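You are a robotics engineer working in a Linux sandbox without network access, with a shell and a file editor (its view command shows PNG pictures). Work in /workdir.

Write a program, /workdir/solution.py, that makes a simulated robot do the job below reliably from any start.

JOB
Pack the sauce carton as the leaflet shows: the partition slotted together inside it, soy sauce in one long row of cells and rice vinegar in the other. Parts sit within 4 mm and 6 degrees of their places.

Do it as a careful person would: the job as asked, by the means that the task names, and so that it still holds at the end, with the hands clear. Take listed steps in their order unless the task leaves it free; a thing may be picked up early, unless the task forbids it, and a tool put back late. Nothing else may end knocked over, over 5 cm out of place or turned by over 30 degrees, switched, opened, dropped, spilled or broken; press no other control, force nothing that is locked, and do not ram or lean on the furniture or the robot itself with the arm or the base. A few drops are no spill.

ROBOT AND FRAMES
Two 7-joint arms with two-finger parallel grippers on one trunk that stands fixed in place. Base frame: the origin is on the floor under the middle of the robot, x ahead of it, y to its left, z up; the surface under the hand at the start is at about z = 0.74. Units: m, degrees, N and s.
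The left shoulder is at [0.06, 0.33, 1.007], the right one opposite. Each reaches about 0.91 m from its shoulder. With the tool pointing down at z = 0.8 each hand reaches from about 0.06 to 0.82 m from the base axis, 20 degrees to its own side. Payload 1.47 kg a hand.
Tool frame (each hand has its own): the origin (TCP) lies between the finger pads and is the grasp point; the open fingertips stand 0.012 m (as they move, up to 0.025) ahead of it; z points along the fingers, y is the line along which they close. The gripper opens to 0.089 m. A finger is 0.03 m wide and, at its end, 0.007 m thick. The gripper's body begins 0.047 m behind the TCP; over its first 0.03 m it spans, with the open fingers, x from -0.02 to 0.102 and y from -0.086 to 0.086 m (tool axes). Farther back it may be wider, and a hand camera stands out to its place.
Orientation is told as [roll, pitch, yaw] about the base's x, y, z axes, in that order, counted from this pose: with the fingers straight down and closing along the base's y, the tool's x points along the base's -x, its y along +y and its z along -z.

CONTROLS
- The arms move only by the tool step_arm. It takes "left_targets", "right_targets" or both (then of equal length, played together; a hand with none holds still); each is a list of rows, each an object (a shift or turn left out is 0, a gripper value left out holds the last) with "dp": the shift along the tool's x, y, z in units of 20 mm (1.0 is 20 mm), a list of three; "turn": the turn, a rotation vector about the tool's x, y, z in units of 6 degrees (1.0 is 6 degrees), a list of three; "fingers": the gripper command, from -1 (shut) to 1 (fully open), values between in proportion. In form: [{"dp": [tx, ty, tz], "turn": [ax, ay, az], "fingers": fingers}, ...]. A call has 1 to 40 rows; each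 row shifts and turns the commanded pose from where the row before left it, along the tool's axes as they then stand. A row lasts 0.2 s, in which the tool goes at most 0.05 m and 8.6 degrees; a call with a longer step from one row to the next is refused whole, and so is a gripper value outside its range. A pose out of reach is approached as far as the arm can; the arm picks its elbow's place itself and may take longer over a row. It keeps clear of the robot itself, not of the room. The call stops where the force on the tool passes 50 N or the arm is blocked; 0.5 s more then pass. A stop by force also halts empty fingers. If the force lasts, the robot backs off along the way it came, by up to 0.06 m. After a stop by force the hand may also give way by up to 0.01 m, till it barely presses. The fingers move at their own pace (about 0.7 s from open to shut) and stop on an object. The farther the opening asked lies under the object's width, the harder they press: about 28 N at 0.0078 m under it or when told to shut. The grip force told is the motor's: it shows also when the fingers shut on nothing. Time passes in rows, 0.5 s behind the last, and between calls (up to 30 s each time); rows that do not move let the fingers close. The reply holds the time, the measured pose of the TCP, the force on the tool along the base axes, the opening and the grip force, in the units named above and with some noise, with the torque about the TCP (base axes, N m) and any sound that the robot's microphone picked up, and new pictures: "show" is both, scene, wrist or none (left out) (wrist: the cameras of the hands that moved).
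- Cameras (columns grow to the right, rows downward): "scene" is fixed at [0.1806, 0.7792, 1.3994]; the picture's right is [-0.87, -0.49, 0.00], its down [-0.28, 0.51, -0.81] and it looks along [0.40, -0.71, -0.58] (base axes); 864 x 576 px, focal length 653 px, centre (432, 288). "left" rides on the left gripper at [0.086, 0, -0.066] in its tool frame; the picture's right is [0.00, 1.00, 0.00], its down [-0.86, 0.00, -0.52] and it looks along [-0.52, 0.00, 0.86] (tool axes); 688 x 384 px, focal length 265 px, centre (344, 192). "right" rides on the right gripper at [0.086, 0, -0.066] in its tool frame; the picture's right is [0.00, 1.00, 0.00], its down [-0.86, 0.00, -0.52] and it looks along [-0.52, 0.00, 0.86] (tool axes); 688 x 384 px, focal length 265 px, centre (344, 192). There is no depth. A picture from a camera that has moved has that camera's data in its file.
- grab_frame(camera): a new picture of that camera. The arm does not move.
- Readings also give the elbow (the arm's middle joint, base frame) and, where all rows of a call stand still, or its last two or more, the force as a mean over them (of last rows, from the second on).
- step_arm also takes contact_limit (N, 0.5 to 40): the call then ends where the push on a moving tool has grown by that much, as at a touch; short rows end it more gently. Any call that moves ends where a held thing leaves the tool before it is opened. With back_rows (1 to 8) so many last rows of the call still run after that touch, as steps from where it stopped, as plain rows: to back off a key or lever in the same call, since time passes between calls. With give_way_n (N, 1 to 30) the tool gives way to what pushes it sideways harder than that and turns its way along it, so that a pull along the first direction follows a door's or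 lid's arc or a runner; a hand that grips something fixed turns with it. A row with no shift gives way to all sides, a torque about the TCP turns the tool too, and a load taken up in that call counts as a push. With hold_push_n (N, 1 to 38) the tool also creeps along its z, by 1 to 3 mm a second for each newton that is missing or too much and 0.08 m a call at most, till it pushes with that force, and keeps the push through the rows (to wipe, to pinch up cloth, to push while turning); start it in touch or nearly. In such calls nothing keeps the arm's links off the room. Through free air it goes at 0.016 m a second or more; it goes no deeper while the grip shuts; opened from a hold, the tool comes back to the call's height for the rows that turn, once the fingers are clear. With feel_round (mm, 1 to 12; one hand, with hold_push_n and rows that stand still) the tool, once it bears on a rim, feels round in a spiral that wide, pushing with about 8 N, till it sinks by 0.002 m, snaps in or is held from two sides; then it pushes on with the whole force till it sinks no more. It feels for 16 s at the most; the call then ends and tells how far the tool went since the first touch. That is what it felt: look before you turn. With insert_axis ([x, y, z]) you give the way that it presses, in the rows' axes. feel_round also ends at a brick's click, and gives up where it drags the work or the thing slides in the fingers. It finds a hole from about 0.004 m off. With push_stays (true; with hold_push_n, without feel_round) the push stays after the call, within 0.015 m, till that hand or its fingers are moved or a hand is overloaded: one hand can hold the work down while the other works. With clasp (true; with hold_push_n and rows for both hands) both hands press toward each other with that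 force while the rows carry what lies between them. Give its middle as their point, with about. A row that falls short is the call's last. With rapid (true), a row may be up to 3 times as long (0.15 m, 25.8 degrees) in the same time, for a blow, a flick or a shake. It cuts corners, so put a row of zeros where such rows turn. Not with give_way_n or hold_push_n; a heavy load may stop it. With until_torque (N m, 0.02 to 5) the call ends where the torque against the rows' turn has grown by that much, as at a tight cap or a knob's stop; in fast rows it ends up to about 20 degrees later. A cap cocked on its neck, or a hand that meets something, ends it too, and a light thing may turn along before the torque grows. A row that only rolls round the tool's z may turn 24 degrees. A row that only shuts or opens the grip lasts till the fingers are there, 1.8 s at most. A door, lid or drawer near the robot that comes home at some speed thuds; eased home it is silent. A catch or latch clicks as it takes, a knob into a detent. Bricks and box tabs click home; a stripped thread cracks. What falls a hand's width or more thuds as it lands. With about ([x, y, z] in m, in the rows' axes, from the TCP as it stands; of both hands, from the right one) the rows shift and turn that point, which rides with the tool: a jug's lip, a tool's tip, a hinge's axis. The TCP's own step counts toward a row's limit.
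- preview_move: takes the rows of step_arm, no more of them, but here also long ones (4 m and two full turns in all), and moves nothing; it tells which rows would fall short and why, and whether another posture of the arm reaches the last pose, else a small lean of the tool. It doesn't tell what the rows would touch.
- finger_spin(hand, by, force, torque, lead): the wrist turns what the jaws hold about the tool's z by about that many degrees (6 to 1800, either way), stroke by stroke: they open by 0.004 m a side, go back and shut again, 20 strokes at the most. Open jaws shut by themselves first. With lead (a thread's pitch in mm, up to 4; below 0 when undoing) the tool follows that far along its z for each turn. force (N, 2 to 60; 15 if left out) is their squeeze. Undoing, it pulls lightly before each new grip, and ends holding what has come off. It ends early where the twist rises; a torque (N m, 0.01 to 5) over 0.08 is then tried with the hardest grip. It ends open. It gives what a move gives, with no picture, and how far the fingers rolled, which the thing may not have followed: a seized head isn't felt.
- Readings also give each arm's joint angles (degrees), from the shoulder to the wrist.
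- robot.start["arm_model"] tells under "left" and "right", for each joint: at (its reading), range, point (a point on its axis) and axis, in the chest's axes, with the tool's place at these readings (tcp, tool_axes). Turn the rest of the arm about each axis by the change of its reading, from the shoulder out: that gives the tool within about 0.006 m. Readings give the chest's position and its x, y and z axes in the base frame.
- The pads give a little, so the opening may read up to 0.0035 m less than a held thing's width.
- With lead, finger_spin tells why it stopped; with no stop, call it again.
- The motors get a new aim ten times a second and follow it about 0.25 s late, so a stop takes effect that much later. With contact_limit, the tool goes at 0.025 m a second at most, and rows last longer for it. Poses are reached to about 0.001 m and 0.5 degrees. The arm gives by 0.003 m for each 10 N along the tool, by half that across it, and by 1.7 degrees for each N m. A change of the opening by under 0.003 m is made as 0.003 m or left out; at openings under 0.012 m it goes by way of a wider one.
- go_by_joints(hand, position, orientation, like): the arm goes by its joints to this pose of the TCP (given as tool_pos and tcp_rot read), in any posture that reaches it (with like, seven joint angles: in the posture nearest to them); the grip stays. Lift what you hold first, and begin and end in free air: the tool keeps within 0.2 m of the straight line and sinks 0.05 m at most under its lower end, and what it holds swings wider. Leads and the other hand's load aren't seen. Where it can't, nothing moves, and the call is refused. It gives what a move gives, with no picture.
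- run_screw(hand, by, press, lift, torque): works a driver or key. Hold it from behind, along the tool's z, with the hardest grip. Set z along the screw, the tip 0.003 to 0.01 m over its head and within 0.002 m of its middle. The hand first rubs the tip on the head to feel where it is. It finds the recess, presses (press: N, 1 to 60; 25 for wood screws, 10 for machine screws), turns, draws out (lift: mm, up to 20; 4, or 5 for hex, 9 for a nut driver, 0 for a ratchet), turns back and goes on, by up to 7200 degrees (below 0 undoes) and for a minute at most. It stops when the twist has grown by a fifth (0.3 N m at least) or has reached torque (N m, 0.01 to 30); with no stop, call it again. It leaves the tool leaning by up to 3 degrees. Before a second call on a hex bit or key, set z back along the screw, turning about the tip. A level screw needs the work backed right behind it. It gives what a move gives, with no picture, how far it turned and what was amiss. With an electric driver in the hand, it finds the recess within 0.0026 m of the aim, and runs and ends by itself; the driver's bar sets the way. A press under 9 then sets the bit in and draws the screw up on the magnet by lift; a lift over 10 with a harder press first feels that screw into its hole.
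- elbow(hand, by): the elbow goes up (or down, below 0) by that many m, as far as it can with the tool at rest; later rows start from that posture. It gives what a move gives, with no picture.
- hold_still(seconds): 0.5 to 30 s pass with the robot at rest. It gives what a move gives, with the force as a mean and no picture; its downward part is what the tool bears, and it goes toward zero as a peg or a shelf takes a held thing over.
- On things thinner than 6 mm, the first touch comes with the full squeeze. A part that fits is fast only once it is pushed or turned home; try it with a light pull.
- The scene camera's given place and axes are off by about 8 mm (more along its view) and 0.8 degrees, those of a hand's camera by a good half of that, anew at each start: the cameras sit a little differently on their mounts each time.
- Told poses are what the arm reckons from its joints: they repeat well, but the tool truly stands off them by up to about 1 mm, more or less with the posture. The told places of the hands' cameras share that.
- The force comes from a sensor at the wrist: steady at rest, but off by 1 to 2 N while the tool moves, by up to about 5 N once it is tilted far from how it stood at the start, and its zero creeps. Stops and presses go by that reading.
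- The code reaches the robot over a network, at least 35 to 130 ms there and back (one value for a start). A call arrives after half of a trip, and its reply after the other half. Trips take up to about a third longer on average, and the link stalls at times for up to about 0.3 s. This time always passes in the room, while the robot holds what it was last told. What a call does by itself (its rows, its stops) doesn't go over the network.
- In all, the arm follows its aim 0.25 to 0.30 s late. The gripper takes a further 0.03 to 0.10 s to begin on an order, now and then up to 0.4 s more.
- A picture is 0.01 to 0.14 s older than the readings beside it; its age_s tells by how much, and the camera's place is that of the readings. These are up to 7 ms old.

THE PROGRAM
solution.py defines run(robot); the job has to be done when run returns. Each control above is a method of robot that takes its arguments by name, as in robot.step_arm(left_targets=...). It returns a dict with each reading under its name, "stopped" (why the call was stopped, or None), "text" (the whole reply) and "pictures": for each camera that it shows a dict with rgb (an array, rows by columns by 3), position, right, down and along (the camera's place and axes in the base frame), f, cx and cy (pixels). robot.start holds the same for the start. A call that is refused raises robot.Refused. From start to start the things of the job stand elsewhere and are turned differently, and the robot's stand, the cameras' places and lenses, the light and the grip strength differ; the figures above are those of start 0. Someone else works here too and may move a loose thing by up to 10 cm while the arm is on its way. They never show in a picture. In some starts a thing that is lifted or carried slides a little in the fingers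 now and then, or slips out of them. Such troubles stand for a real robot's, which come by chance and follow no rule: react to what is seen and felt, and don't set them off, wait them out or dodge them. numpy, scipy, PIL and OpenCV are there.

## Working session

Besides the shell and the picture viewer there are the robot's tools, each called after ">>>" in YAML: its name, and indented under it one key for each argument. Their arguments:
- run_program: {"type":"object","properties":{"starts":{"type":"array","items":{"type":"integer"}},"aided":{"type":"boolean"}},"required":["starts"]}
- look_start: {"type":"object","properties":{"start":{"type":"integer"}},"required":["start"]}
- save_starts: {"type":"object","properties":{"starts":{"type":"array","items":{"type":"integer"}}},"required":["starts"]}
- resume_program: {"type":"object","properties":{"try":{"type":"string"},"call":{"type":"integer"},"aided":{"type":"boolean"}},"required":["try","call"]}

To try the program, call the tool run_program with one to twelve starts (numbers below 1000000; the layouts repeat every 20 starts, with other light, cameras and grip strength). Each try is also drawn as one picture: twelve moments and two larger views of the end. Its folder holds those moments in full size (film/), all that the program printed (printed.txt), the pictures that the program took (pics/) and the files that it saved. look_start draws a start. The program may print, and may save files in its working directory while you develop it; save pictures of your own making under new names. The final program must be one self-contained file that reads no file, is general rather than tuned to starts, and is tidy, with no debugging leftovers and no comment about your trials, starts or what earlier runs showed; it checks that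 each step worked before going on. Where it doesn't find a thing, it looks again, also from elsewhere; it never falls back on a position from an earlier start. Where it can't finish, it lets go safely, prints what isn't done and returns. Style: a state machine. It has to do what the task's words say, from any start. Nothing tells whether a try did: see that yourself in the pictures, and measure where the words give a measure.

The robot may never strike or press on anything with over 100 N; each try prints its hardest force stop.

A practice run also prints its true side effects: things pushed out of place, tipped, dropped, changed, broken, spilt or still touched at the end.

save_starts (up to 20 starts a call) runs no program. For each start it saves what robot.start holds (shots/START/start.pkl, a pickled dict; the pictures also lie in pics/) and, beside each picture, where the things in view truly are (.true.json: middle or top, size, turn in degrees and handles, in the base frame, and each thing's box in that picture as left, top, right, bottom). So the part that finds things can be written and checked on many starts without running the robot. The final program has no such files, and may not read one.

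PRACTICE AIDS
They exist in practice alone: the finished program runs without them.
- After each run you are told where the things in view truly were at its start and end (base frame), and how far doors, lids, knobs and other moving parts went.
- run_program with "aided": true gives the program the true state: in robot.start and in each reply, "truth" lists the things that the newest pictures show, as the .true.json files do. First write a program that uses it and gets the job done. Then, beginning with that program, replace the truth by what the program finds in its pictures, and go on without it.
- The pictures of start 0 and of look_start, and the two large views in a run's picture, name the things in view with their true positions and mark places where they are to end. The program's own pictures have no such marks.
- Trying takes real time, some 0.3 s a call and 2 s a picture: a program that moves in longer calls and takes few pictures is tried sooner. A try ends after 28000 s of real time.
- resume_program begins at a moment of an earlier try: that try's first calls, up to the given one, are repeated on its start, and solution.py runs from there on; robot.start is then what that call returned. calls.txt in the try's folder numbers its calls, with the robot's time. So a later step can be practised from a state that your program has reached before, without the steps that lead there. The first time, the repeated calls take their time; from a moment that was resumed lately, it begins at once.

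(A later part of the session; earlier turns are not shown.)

>>> resume_program:
  try: "007_start1"
  call: 46
  aided: true

```text
start 1: the program ran to its end; ended at 97 s after 11 calls; force stops 0; side effects: none; picture: runs/008_start1/film.png
truly, at the start (base frame, m): open sauce carton middle [0.627, 0.09, 0.773], turned 77.0 degrees; long partition strip middle [0.562, 0.368, 0.795], turned -92.0 degrees; short partition strip middle [0.5, 0.311, 0.795], turned -92.0 degrees; short partition strip middle [0.629, 0.424, 0.795], turned -92.0 degrees; short partition strip middle [0.449, 0.429, 0.795], turned -92.0 degrees; soy sauce bottle middle [0.482, -0.005, 0.815], turned 28.0 degrees; soy sauce bottle middle [0.472, -0.266, 0.815], turned -9.0 degrees; soy sauce bottle middle [0.593, -0.191, 0.815], turned 25.0 degrees; soy sauce bottle middle [0.415, -0.407, 0.815], turned 141.0 degrees; rice vinegar bottle middle [0.563, -0.108, 0.815], turned 3.0 degrees; rice vinegar bottle middle [0.818, -0.315, 0.815], turned 178.0 degrees; rice vinegar bottle middle [0.661, -0.271, 0.815], turned 98.0 degrees; rice vinegar bottle middle [0.71, -0.144, 0.815], turned 57.0 degrees; strip holder middle [0.537, 0.368, 0.753], turned -92.0 degrees
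truly, at the end (base frame, m): open sauce carton middle [0.627, 0.09, 0.773], turned 77.0 degrees; long partition strip middle [0.598, 0.096, 0.779], turned 77.0 degrees; short partition strip middle [0.5, 0.311, 0.795], turned -92.0 degrees; short partition strip middle [0.629, 0.424, 0.795], turned -92.0 degrees; short partition strip middle [0.449, 0.429, 0.795], turned -92.0 degrees; soy sauce bottle middle [0.482, -0.005, 0.815], turned 28.0 degrees; soy sauce bottle middle [0.472, -0.266, 0.815], turned -9.0 degrees; soy sauce bottle middle [0.593, -0.191, 0.815], turned 25.0 degrees; soy sauce bottle middle [0.415, -0.407, 0.815], turned 141.0 degrees; rice vinegar bottle middle [0.563, -0.108, 0.815], turned 3.0 degrees; rice vinegar bottle middle [0.818, -0.315, 0.815], turned 178.0 degrees; rice vinegar bottle middle [0.661, -0.271, 0.815], turned 98.0 degrees; rice vinegar bottle middle [0.71, -0.144, 0.815], turned 57.0 degrees; leaflet middle [0.86, 0.166, 0.873], turned -97.0 degrees; strip holder middle [0.537, 0.368, 0.753], turned -92.0 degrees
True
start 86.2 [0.6267, 0.0892, 0.8307] [-0.2, 0.2, 77.0] 0.004 [0.2, 0.5, 0.8] [0.627, 0.089, 0.789] 0 [0.744, 0.834]
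open 87.3 [0.6274, 0.09, 0.8305] [-0.2, 0.2, 77.0] 0.0161 [0.1, 0.2, 0.4] [0.624, 0.09, 0.789] 4 [0.744, 0.834]
wait 88.3 [0.6274, 0.0899, 0.8306] [-0.2, 0.2, 77.0] 0.0161 [0.2, 0.1, 0.4] [0.624, 0.09, 0.789] 4 [0.744, 0.834]
wait 89.4 [0.6274, 0.0899, 0.8306] [-0.2, 0.2, 77.0] 0.0161 [0.4, 0.2, 0.3] [0.624, 0.09, 0.789] 4 [0.744, 0.834]
wait 90.4 [0.6274, 0.0899, 0.8306] [-0.2, 0.2, 77.0] 0.0161 [0.2, 0.2, 0.3] [0.624, 0.09, 0.789] 4 [0.744, 0.834]
up 91.2 [0.6272, 0.0906, 0.8405] [-0.2, 0.1, 77.0] 0.0161 [0.2, 0.2, 0.3] [0.623, 0.09, 0.789] 4 [0.744, 0.834]
up 92.0 [0.6267, 0.0899, 0.851] [-0.2, 0.2, 77.0] 0.0161 [0.0, 0.3, 0.4] [0.623, 0.09, 0.789] 4 [0.744, 0.834]
up 93.0 [0.6268, 0.0901, 0.8612] [-0.2, 0.2, 77.0] 0.0161 [0.0, 0.3, 0.3] [0.598, 0.096, 0.779] 40 [0.744, 0.815]
up 94.0 [0.627, 0.0899, 0.8708] [-0.2, 0.2, 77.0] 0.0161 [0.1, 0.2, 0.2] [0.598, 0.096, 0.779] 40 [0.744, 0.815]
wait 95.0 [0.6269, 0.0898, 0.8706] [-0.2, 0.2, 77.0] 0.0161 [0.1, 0.1, 0.3] [0.598, 0.096, 0.779] 40 [0.744, 0.815]
wait 96.1 [0.6269, 0.0899, 0.8706] [-0.2, 0.2, 77.0] 0.0161 [0.1, 0.1, 0.2] [0.598, 0.096, 0.779] 40 [0.744, 0.815]
wait 97.1 [0.6269, 0.0899, 0.8706] [-0.2, 0.2, 77.0] 0.0161 [0.1, 0.2, 0.1] [0.598, 0.096, 0.779] 40 [0.744, 0.815]
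```

```bash
cd /workdir; cat > solution.py <<'E'
import numpy as np
def run(robot):
    log=open('log.txt','w')
    def tell(tag,r):
        t=[t for t in r['truth'] if 'long' in t['name']][0]
        print(tag,'w%.1f'%(r['left_width']*1e3),'x%.1f'%(r['left_tool_pos'][0]*1e3),'sx%d'%round(t['centre'][0]*1e3),'tilt',t['tilt'],end=' | ',file=log); return t['tilt']
    F=lambda w:2*w/0.0888-1
    for w,up in [(0.008,0.2),(0.008,0.5),(0.007,0.2),(0.009,0.2),(0.010,0.2),(0.008,0.2),(0.012,0.2),(0.008,0.2)]:
        print('\n',w,up,end=': ',file=log)
        tell('open',robot.step_arm(left_targets=[{'fingers':F(w)}]))
        tell('wait',robot.hold_still(seconds=1.0))
        n=int(round(2/up))
        tell('up',robot.step_arm(left_targets=[{'dp':[0,0,-up]}]*n))
        if tell('wait',robot.hold_still(seconds=2.0))>10: break
        robot.step_arm(left_targets=[{'fingers':F(0.03)}])
        robot.step_arm(left_targets=[{'dp':[0,0,1.0]}]*2)
        robot.step_arm(left_targets=[{'fingers':-1}])
        robot.step_arm(left_targets=[{'dp':[0,0,-0.25]}]*2)
        tell('down',robot.step_arm(left_targets=[{'dp':[0,0,0.25]}]*3,contact_limit=2.5))
E
```

```text
(no output)
```

>>> resume_program:
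  try: "007_start1"
  call: 46
  aided: true

```text
start 1: the program ran to its end; ended at 175 s after 58 calls; force stops 0; side effects: none; picture: runs/009_start1/film.png
truly, at the start (base frame, m): open sauce carton middle [0.627, 0.09, 0.773], turned 77.0 degrees; long partition strip middle [0.562, 0.368, 0.795], turned -92.0 degrees; short partition strip middle [0.5, 0.311, 0.795], turned -92.0 degrees; short partition strip middle [0.629, 0.424, 0.795], turned -92.0 degrees; short partition strip middle [0.449, 0.429, 0.795], turned -92.0 degrees; soy sauce bottle middle [0.482, -0.005, 0.815], turned 28.0 degrees; soy sauce bottle middle [0.472, -0.266, 0.815], turned -9.0 degrees; soy sauce bottle middle [0.593, -0.191, 0.815], turned 25.0 degrees; soy sauce bottle middle [0.415, -0.407, 0.815], turned 141.0 degrees; rice vinegar bottle middle [0.563, -0.108, 0.815], turned 3.0 degrees; rice vinegar bottle middle [0.818, -0.315, 0.815], turned 178.0 degrees; rice vinegar bottle middle [0.661, -0.271, 0.815], turned 98.0 degrees; rice vinegar bottle middle [0.71, -0.144, 0.815], turned 57.0 degrees; strip holder middle [0.537, 0.368, 0.753], turned -92.0 degrees
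truly, at the end (base frame, m): open sauce carton middle [0.627, 0.088, 0.773], turned 77.0 degrees; long partition strip middle [0.598, 0.094, 0.779], turned 77.0 degrees; short partition strip middle [0.5, 0.311, 0.795], turned -92.0 degrees; short partition strip middle [0.629, 0.424, 0.795], turned -92.0 degrees; short partition strip middle [0.449, 0.429, 0.795], turned -92.0 degrees; soy sauce bottle middle [0.482, -0.005, 0.815], turned 28.0 degrees; soy sauce bottle middle [0.472, -0.266, 0.815], turned -9.0 degrees; soy sauce bottle middle [0.593, -0.191, 0.815], turned 25.0 degrees; soy sauce bottle middle [0.415, -0.407, 0.815], turned 141.0 degrees; rice vinegar bottle middle [0.563, -0.108, 0.815], turned 3.0 degrees; rice vinegar bottle middle [0.818, -0.315, 0.815], turned 178.0 degrees; rice vinegar bottle middle [0.661, -0.271, 0.815], turned 98.0 degrees; rice vinegar bottle middle [0.71, -0.144, 0.815], turned 57.0 degrees; leaflet middle [0.86, 0.166, 0.873], turned -97.0 degrees; strip holder middle [0.537, 0.368, 0.753], turned -92.0 degrees
```

```bash
cd /workdir; cat $(ls -d runs/*_start1 | tail -1)/log.txt
```

```text
 0.008 0.2: open w7.9 x627.4 sx626 tilt 0 | wait w7.9 x627.4 sx627 tilt 1 | up w7.9 x626.9 sx625 tilt 2 | wait w7.9 x626.9 sx625 tilt 2 | down w4.0 x627.3 sx627 tilt 0 | 
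 0.008 0.5: open w7.9 x627.3 sx628 tilt 1 | wait w7.9 x627.3 sx628 tilt 1 | up w7.9 x626.8 sx626 tilt 1 | wait w7.9 x626.7 sx628 tilt 1 | down w4.0 x626.9 sx626 tilt 0 | 
 0.007 0.2: open w6.8 x627.3 sx627 tilt 0 | wait w6.8 x627.1 sx627 tilt 0 | up w6.8 x627.3 sx627 tilt 0 | wait w6.8 x627.1 sx627 tilt 0 | down w4.0 x627.3 sx627 tilt 0 | 
 0.009 0.2: open w7.9 x627.2 sx626 tilt 2 | wait w7.9 x627.3 sx626 tilt 1 | up w7.9 x627.0 sx627 tilt 1 | wait w7.9 x626.8 sx628 tilt 1 | down w4.0 x627.3 sx627 tilt 0 | 
 0.01 0.2: open w9.9 x627.3 sx627 tilt 0 | wait w9.9 x627.3 sx627 tilt 0 | up w9.9 x626.9 sx627 tilt 0 | wait w9.9 x626.7 sx627 tilt 0 | down w4.0 x627.3 sx627 tilt 0 | 
 0.008 0.2: open w7.9 x626.9 sx625 tilt 2 | wait w7.9 x626.8 sx625 tilt 2 | up w7.9 x626.6 sx627 tilt 0 | wait w7.9 x626.7 sx627 tilt 0 | down w4.0 x627.1 sx627 tilt 0 | 
 0.012 0.2: open w12.1 x627.1 sx625 tilt 3 | wait w12.1 x627.1 sx625 tilt 3 | up w12.1 x627.2 sx598 tilt 40 | wait w12.1 x626.9 sx598 tilt 40 | 
```

```bash
cd /workdir; cat > solution.py <<'E'
import numpy as np
def run(robot):
    log=open('log.txt','w')
    def tilt(r): return [t for t in r['truth'] if 'long' in t['name']][0]['tilt']
    F=lambda w:2*w/0.0888-1
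    for w in [0.007,0.006,0.0055,0.0065,0.005]*4:
        r=robot.step_arm(left_targets=[{'fingers':F(w)}]); a=[tilt(r)]; w1=r['left_width']; t=r['t']
        r=robot.hold_still(seconds=1.5); a.append(tilt(r))
        r=robot.step_arm(left_targets=[{'dp':[0,0,-0.25]}]*8); a.append(tilt(r))
        for i in range(4): a.append(tilt(robot.hold_still(seconds=0.5+0.13*i)))
        print(w,w1,a,file=log)
        if a[-1]>10: break
        robot.step_arm(left_targets=[{'fingers':F(0.03)}])
        robot.step_arm(left_targets=[{'dp':[0,0,1.0]}]*2)
        robot.step_arm(left_targets=[{'fingers':-1}])
        robot.step_arm(left_targets=[{'dp':[0,0,-0.25]}]*2)
        r=robot.step_arm(left_targets=[{'dp':[0,0,0.25]}]*3,contact_limit=2.5)
        print('  z',r['left_tool_pos'],r['left_ft_force'],end=' ',file=log)
E
```

```text
(no output)
```

>>> resume_program:
  try: "007_start1"
  call: 46
  aided: true

```text
start 1: the program ran to its end; ended at 97 s after 7 calls; force stops 0; side effects: none; picture: runs/010_start1/film.png
truly, at the start (base frame, m): open sauce carton middle [0.627, 0.09, 0.773], turned 77.0 degrees; long partition strip middle [0.562, 0.368, 0.795], turned -92.0 degrees; short partition strip middle [0.5, 0.311, 0.795], turned -92.0 degrees; short partition strip middle [0.629, 0.424, 0.795], turned -92.0 degrees; short partition strip middle [0.449, 0.429, 0.795], turned -92.0 degrees; soy sauce bottle middle [0.482, -0.005, 0.815], turned 28.0 degrees; soy sauce bottle middle [0.472, -0.266, 0.815], turned -9.0 degrees; soy sauce bottle middle [0.593, -0.191, 0.815], turned 25.0 degrees; soy sauce bottle middle [0.415, -0.407, 0.815], turned 141.0 degrees; rice vinegar bottle middle [0.563, -0.108, 0.815], turned 3.0 degrees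; rice vinegar bottle middle [0.818, -0.315, 0.815], turned 178.0 degrees; rice vinegar bottle middle [0.661, -0.271, 0.815], turned 98.0 degrees; rice vinegar bottle middle [0.71, -0.144, 0.815], turned 57.0 degrees; strip holder middle [0.537, 0.368, 0.753], turned -92.0 degrees
truly, at the end (base frame, m): open sauce carton middle [0.627, 0.09, 0.773], turned 77.0 degrees; long partition strip middle [0.599, 0.096, 0.779], turned 77.0 degrees; short partition strip middle [0.5, 0.311, 0.795], turned -92.0 degrees; short partition strip middle [0.629, 0.424, 0.795], turned -92.0 degrees; short partition strip middle [0.449, 0.429, 0.795], turned -92.0 degrees; soy sauce bottle middle [0.482, -0.005, 0.815], turned 28.0 degrees; soy sauce bottle middle [0.472, -0.266, 0.815], turned -9.0 degrees; soy sauce bottle middle [0.593, -0.191, 0.815], turned 25.0 degrees; soy sauce bottle middle [0.415, -0.407, 0.815], turned 141.0 degrees; rice vinegar bottle middle [0.563, -0.108, 0.815], turned 3.0 degrees; rice vinegar bottle middle [0.818, -0.315, 0.815], turned 178.0 degrees; rice vinegar bottle middle [0.661, -0.271, 0.815], turned 98.0 degrees; rice vinegar bottle middle [0.71, -0.144, 0.815], turned 57.0 degrees; leaflet middle [0.86, 0.166, 0.873], turned -97.0 degrees; strip holder middle [0.537, 0.368, 0.753], turned -92.0 degrees
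```

```bash
cd /workdir; cat $(ls -d runs/*_start1 | tail -1)/log.txt
```

```text
0.007 0.0073 [1, 0, 40, 40, 40, 40, 40]
```

```bash
cd /workdir; ls; ls dev dev/src runs; cat dev/src/a_head.py dev/src/b_arm.py
```

```text
dev
pics
runs
shots
solution.py
start0
dev:
aided1.py
cond.py
layouts.py
lib0.py
lib1.py
m0.jpg
m12.jpg
m16.jpg
m4.jpg
m8.jpg
mont.py
shots.py
src
v.jpg
view.py

dev/src:
a_head.py
b_arm.py
c_world.py
e_plan.py

runs:
002_start0
003_start0
004_start0
004_start20
004_start40
006_start20
007_start1
007_start2
008_start1
009_start1
010_start1
"""Pack the sauce carton: slot the partition together inside it, then fill one long
row of cells with soy sauce and the other with rice vinegar.

Lengths are in metres and angles in degrees, in the robot's base frame unless a name
says otherwise.
"""
import itertools
from dataclasses import dataclass, field, replace

import cv2
import numpy as np
from scipy import ndimage
from scipy.optimize import least_squares
from scipy.spatial.transform import Rotation

# ----------------------------------------------------------------------------------
# The things and the gripper
# ----------------------------------------------------------------------------------
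TABLE = 0.74                       # height of the table top
CARD = 0.004                       # thickness of the carton's and the strips' card
CARTON = np.array([0.229, 0.117, 0.066])
STRIP_LENGTH = {"long": 0.219, "short": 0.107}
STRIP_HEIGHT = 0.090
CELL = np.array([0.05625, 0.0565])  # distance between cells, along and across the carton
HOLDER = np.array([0.250, 0.215, 0.026])
HOLDER_FLOOR = 0.010               # a strip in the holder stands this high over the table
BOTTLE_HEIGHT = 0.150
BOTTLE_RADIUS = 0.024
CAP_RADIUS = 0.0133
FULL_OPENING = 0.0888

UP = np.array([0.0, 0.0, 1.0])
POINTING_DOWN = np.diag([-1.0, 1.0, -1.0])


class Setback(Exception):
    """A step did not work; the state machine looks again and retries."""


# ----------------------------------------------------------------------------------
# Geometry
# ----------------------------------------------------------------------------------
def heading(angle):
    """The level unit vector at this angle from the x axis."""
    return np.array([np.cos(np.radians(angle)), np.sin(np.radians(angle)), 0.0])


def bearing(vector):
    return float(np.degrees(np.arctan2(vector[1], vector[0])))


def wrap(angle, period=360.0):
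    return (angle + period / 2) % period - period / 2


def unit(vectors):
    return vectors / np.maximum(np.linalg.norm(vectors, axis=-1, keepdims=True), 1e-12)


def at_height(point, z):
    return np.array([point[0], point[1], z])


def gap(a, b):
    """The level distance between two points."""
    return float(np.hypot(a[0] - b[0], a[1] - b[1]))


def turned(yaw=0.0, pitch=0.0, roll=0.0):
    cy, cp, cr = np.cos(np.radians([yaw, pitch, roll]))
    sy, sp, sr = np.sin(np.radians([yaw, pitch, roll]))
    return np.array([[cy * cp, cy * sp * sr - sy * cr, cy * sp * cr + sy * sr],
                     [sy * cp, sy * sp * sr + cy * cr, sy * sp * cr - cy * sr],
                     [-sp, cp * sr, cp * cr]])


@dataclass(frozen=True, eq=False)
class Frame:
    """A rigid placement: origin p, and axes in the columns of R."""
    p: np.ndarray
    R: np.ndarray

    def __matmul__(self, other):
        return Frame(self.p + self.R @ other.p, self.R @ other.R)

    def inverse(self):
        return Frame(-self.R.T @ self.p, self.R.T)

    def to_world(self, points):
        return np.asarray(points) @ self.R.T + self.p

    def to_local(self, points):
        return (np.asarray(points) - self.p) @ self.R

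    @property
    def yaw(self):
        return bearing(self.R[:, 0])

    @property
    def lean(self):
        return float(np.degrees(np.arccos(np.clip(self.R[2, 2], -1, 1))))


def upright(point, yaw=0.0):
    return Frame(np.asarray(point, float), turned(yaw))


@dataclass(frozen=True, eq=False)
class Pose:
    """A pose of a hand. The yaw is not wrapped, so it also tells how the wrist is
    wound; the pitch tips the fingers toward the side that the camera is on."""
    p: np.ndarray
    yaw: float
    pitch: float = 0.0
    roll: float = 0.0

    @property
    def frame(self):
        return Frame(self.p, turned(self.yaw, self.pitch, self.roll) @ POINTING_DOWN)

    def shifted(self, shift):
        return replace(self, p=self.p + shift)

    def at_height(self, z):
        return replace(self, p=at_height(self.p, z))

    def toward(self, other, share):
        return Pose(*(a + share * (b - a) for a, b in zip(vars(self).values(), vars(other).values())))


def pose_of(frame, near_yaw):
    roll, pitch, yaw = Rotation.from_matrix(frame.R @ POINTING_DOWN).as_euler("xyz", degrees=True)
    return Pose(frame.p, near_yaw + wrap(yaw - near_yaw), pitch, roll)


def waypoints(poses, step, turn):
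    """The poses along a path, at most `step` and `turn` apart, without the first."""
    out = []
    for a, b in zip(poses, poses[1:]):
        angle = np.linalg.norm([b.yaw - a.yaw, b.pitch - a.pitch, b.roll - a.roll])
        count = max(1, int(np.ceil(max(np.linalg.norm(b.p - a.p) / step, angle / turn))))
        out += [a.toward(b, (k + 1) / count) for k in range(count)]
    return out


# ----------------------------------------------------------------------------------
# Arms
# ----------------------------------------------------------------------------------
class Arm:
    """One arm: what it can reach, and moves that check where they ended."""

    MAX_ROWS = 40
    WIND_MARGIN = 20.0

    def __init__(self, robot, side):
        self.robot, self.side = robot, side
        self.sign = 1.0 if side == "left" else -1.0
        model = robot.start["arm_model"][side]
        joints = np.array(model["point"])
        axis = np.array(model["axis"][6])
        lever = np.array(model["tcp"]) - joints[5]
        self.shoulder = joints[0] + robot.start["chest position"]
        self.span = np.linalg.norm(joints[3] - joints[1]) + np.linalg.norm(joints[4] - joints[3])
        self.tool_length = abs(lever @ axis)
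        self.wrist_offset = np.linalg.norm(np.cross(lever, axis))
        self.reading = robot.start
        start = self.tool
        self.aim = pose_of(start, self.yaw_for(start.p, self.read("joint angles")[6] + 180.0))

    def read(self, name):
        return self.reading[f"{self.side}_{name}"]

    @property
    def tool(self):
        roll, pitch, yaw = self.read("tcp_rot")
        return Frame(np.array(self.read("tool_pos")), turned(yaw, pitch, roll) @ POINTING_DOWN)

    @property
    def pose(self):
        return pose_of(self.tool, self.aim.yaw)

    @property
    def opening(self):
        return self.read("width")

    # The wind is the hand's yaw counted from the wrist's end stop, where the camera
    # faces the shoulder; at 180 the camera is on the far side.
    def yaw_for(self, point, wind):
        return bearing(point - self.shoulder) + self.sign * wind

    def wind(self, pose):
        return self.sign * (pose.yaw - bearing(pose.p - self.shoulder))

    def unwound(self, pose):
        """The same pose with the yaw at which the wrist can take it."""
        return replace(pose, yaw=self.yaw_for(pose.p, self.wind(pose) % 360.0))

    def slack(self, pose):
        """How much farther the arm could stretch in this pose; below 0 it can't take it."""
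        if not self.WIND_MARGIN <= self.wind(pose) <= 360.0 - self.WIND_MARGIN:
            return -1.0
        axis = pose.frame.R[:, 2]
        root = pose.p - self.tool_length * axis - self.shoulder
        along = root @ axis
        wrist = np.hypot(along, np.linalg.norm(root - along * axis) - self.wrist_offset)
        if wrist < 0.17 or gap(root, (0, 0)) < 0.16:
            return -1.0
        return self.span - 0.008 - wrist

    def rows(self, poses, step, turn):
        rows, last = [], self.aim.frame
        for pose in waypoints([self.aim, *poses], step, turn):
            change = last.inverse() @ pose.frame
            spin = Rotation.from_matrix(change.R).as_rotvec(degrees=True)
            rows.append(({"dp": list(change.p / 0.02), "turn": list(spin / 6.0)}, pose))
            last = pose.frame
        return rows

    def can_follow(self, poses):
        """Whether the robot's own preview finds every pose of this path within reach."""
        rows = [row for row, _ in self.rows(poses, 0.25, 45.0)]
        try:
            reply = self.robot.preview_move(**{f"{self.side}_targets": rows})
        except self.robot.Refused:
            return False
        return "fall short" not in reply["text"]

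    def send(self, rows, **options):
        self.reading = self.robot.step_arm(**{f"{self.side}_targets": rows}, **options)
        return self.reading["stopped"]

    def go(self, *poses, speed=0.2, opening=None, touch=None):
        """Move through the poses. With `touch` (N), stop at a push that strong and
        return True. Any other stop, or a miss of the last pose, is a setback."""
        rows = self.rows(poses, speed * 0.2, 8.0)
        if opening is not None:
            rows[0][0]["fingers"] = 2 * opening / FULL_OPENING - 1
        options = {"contact_limit": touch} if touch else {}
        for first in range(0, len(rows), self.MAX_ROWS):
            batch = rows[first:first + self.MAX_ROWS]
            stopped = self.send([row for row, _ in batch], **options)
            path = [self.aim] + [pose for _, pose in batch]
            nearest = min(path, key=self.miss)
            if touch and stopped and "as much as was asked" in stopped:
                self.aim = replace(nearest, p=self.tool.p)
                return True
            if stopped or "approached as far" in self.reading["text"] or self.miss(path[-1]) > 0.006:
                self.aim = pose_of(self.tool, nearest.yaw)
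                raise Setback(f"the {self.side} arm did not get to its pose: {stopped or 'out of reach'}")
            self.aim = path[-1]
        return False

    def miss(self, pose):
        """How far the hand is from a pose, with a turn counted at 0.1 m from the tool."""
        tool, wanted = self.tool, pose.frame
        return np.linalg.norm(tool.p - wanted.p) + 0.07 * np.linalg.norm(tool.R - wanted.R)

    def corrected(self, pose):
        """The aim that makes up for the arm's present sag on the way to a near pose."""
        now, aim = self.pose, self.aim
        return Pose(pose.p + aim.p - now.p, pose.yaw + aim.yaw - now.yaw,
                    pose.pitch + aim.pitch - now.pitch, pose.roll + aim.roll - now.roll)

    def settle(self, pose):
        """Go to a near pose, and once more by what the readings say is still missing."""
        self.go(self.corrected(pose), speed=0.1)
        if self.miss(pose) > 0.0004:
            self.go(self.corrected(pose), speed=0.1)

    def set_fingers(self, opening):
        """Open or shut the fingers, and wait until they are at rest."""
        self.send([{"fingers": 2 * opening / FULL_OPENING - 1}])
        for _ in range(3):
            before = self.opening
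            if abs(before - opening) < 0.002 or self.read("grasp_force") > 10:
                break
            self.send([{}])
        if self.reading["stopped"]:
            self.aim = self.pose
```

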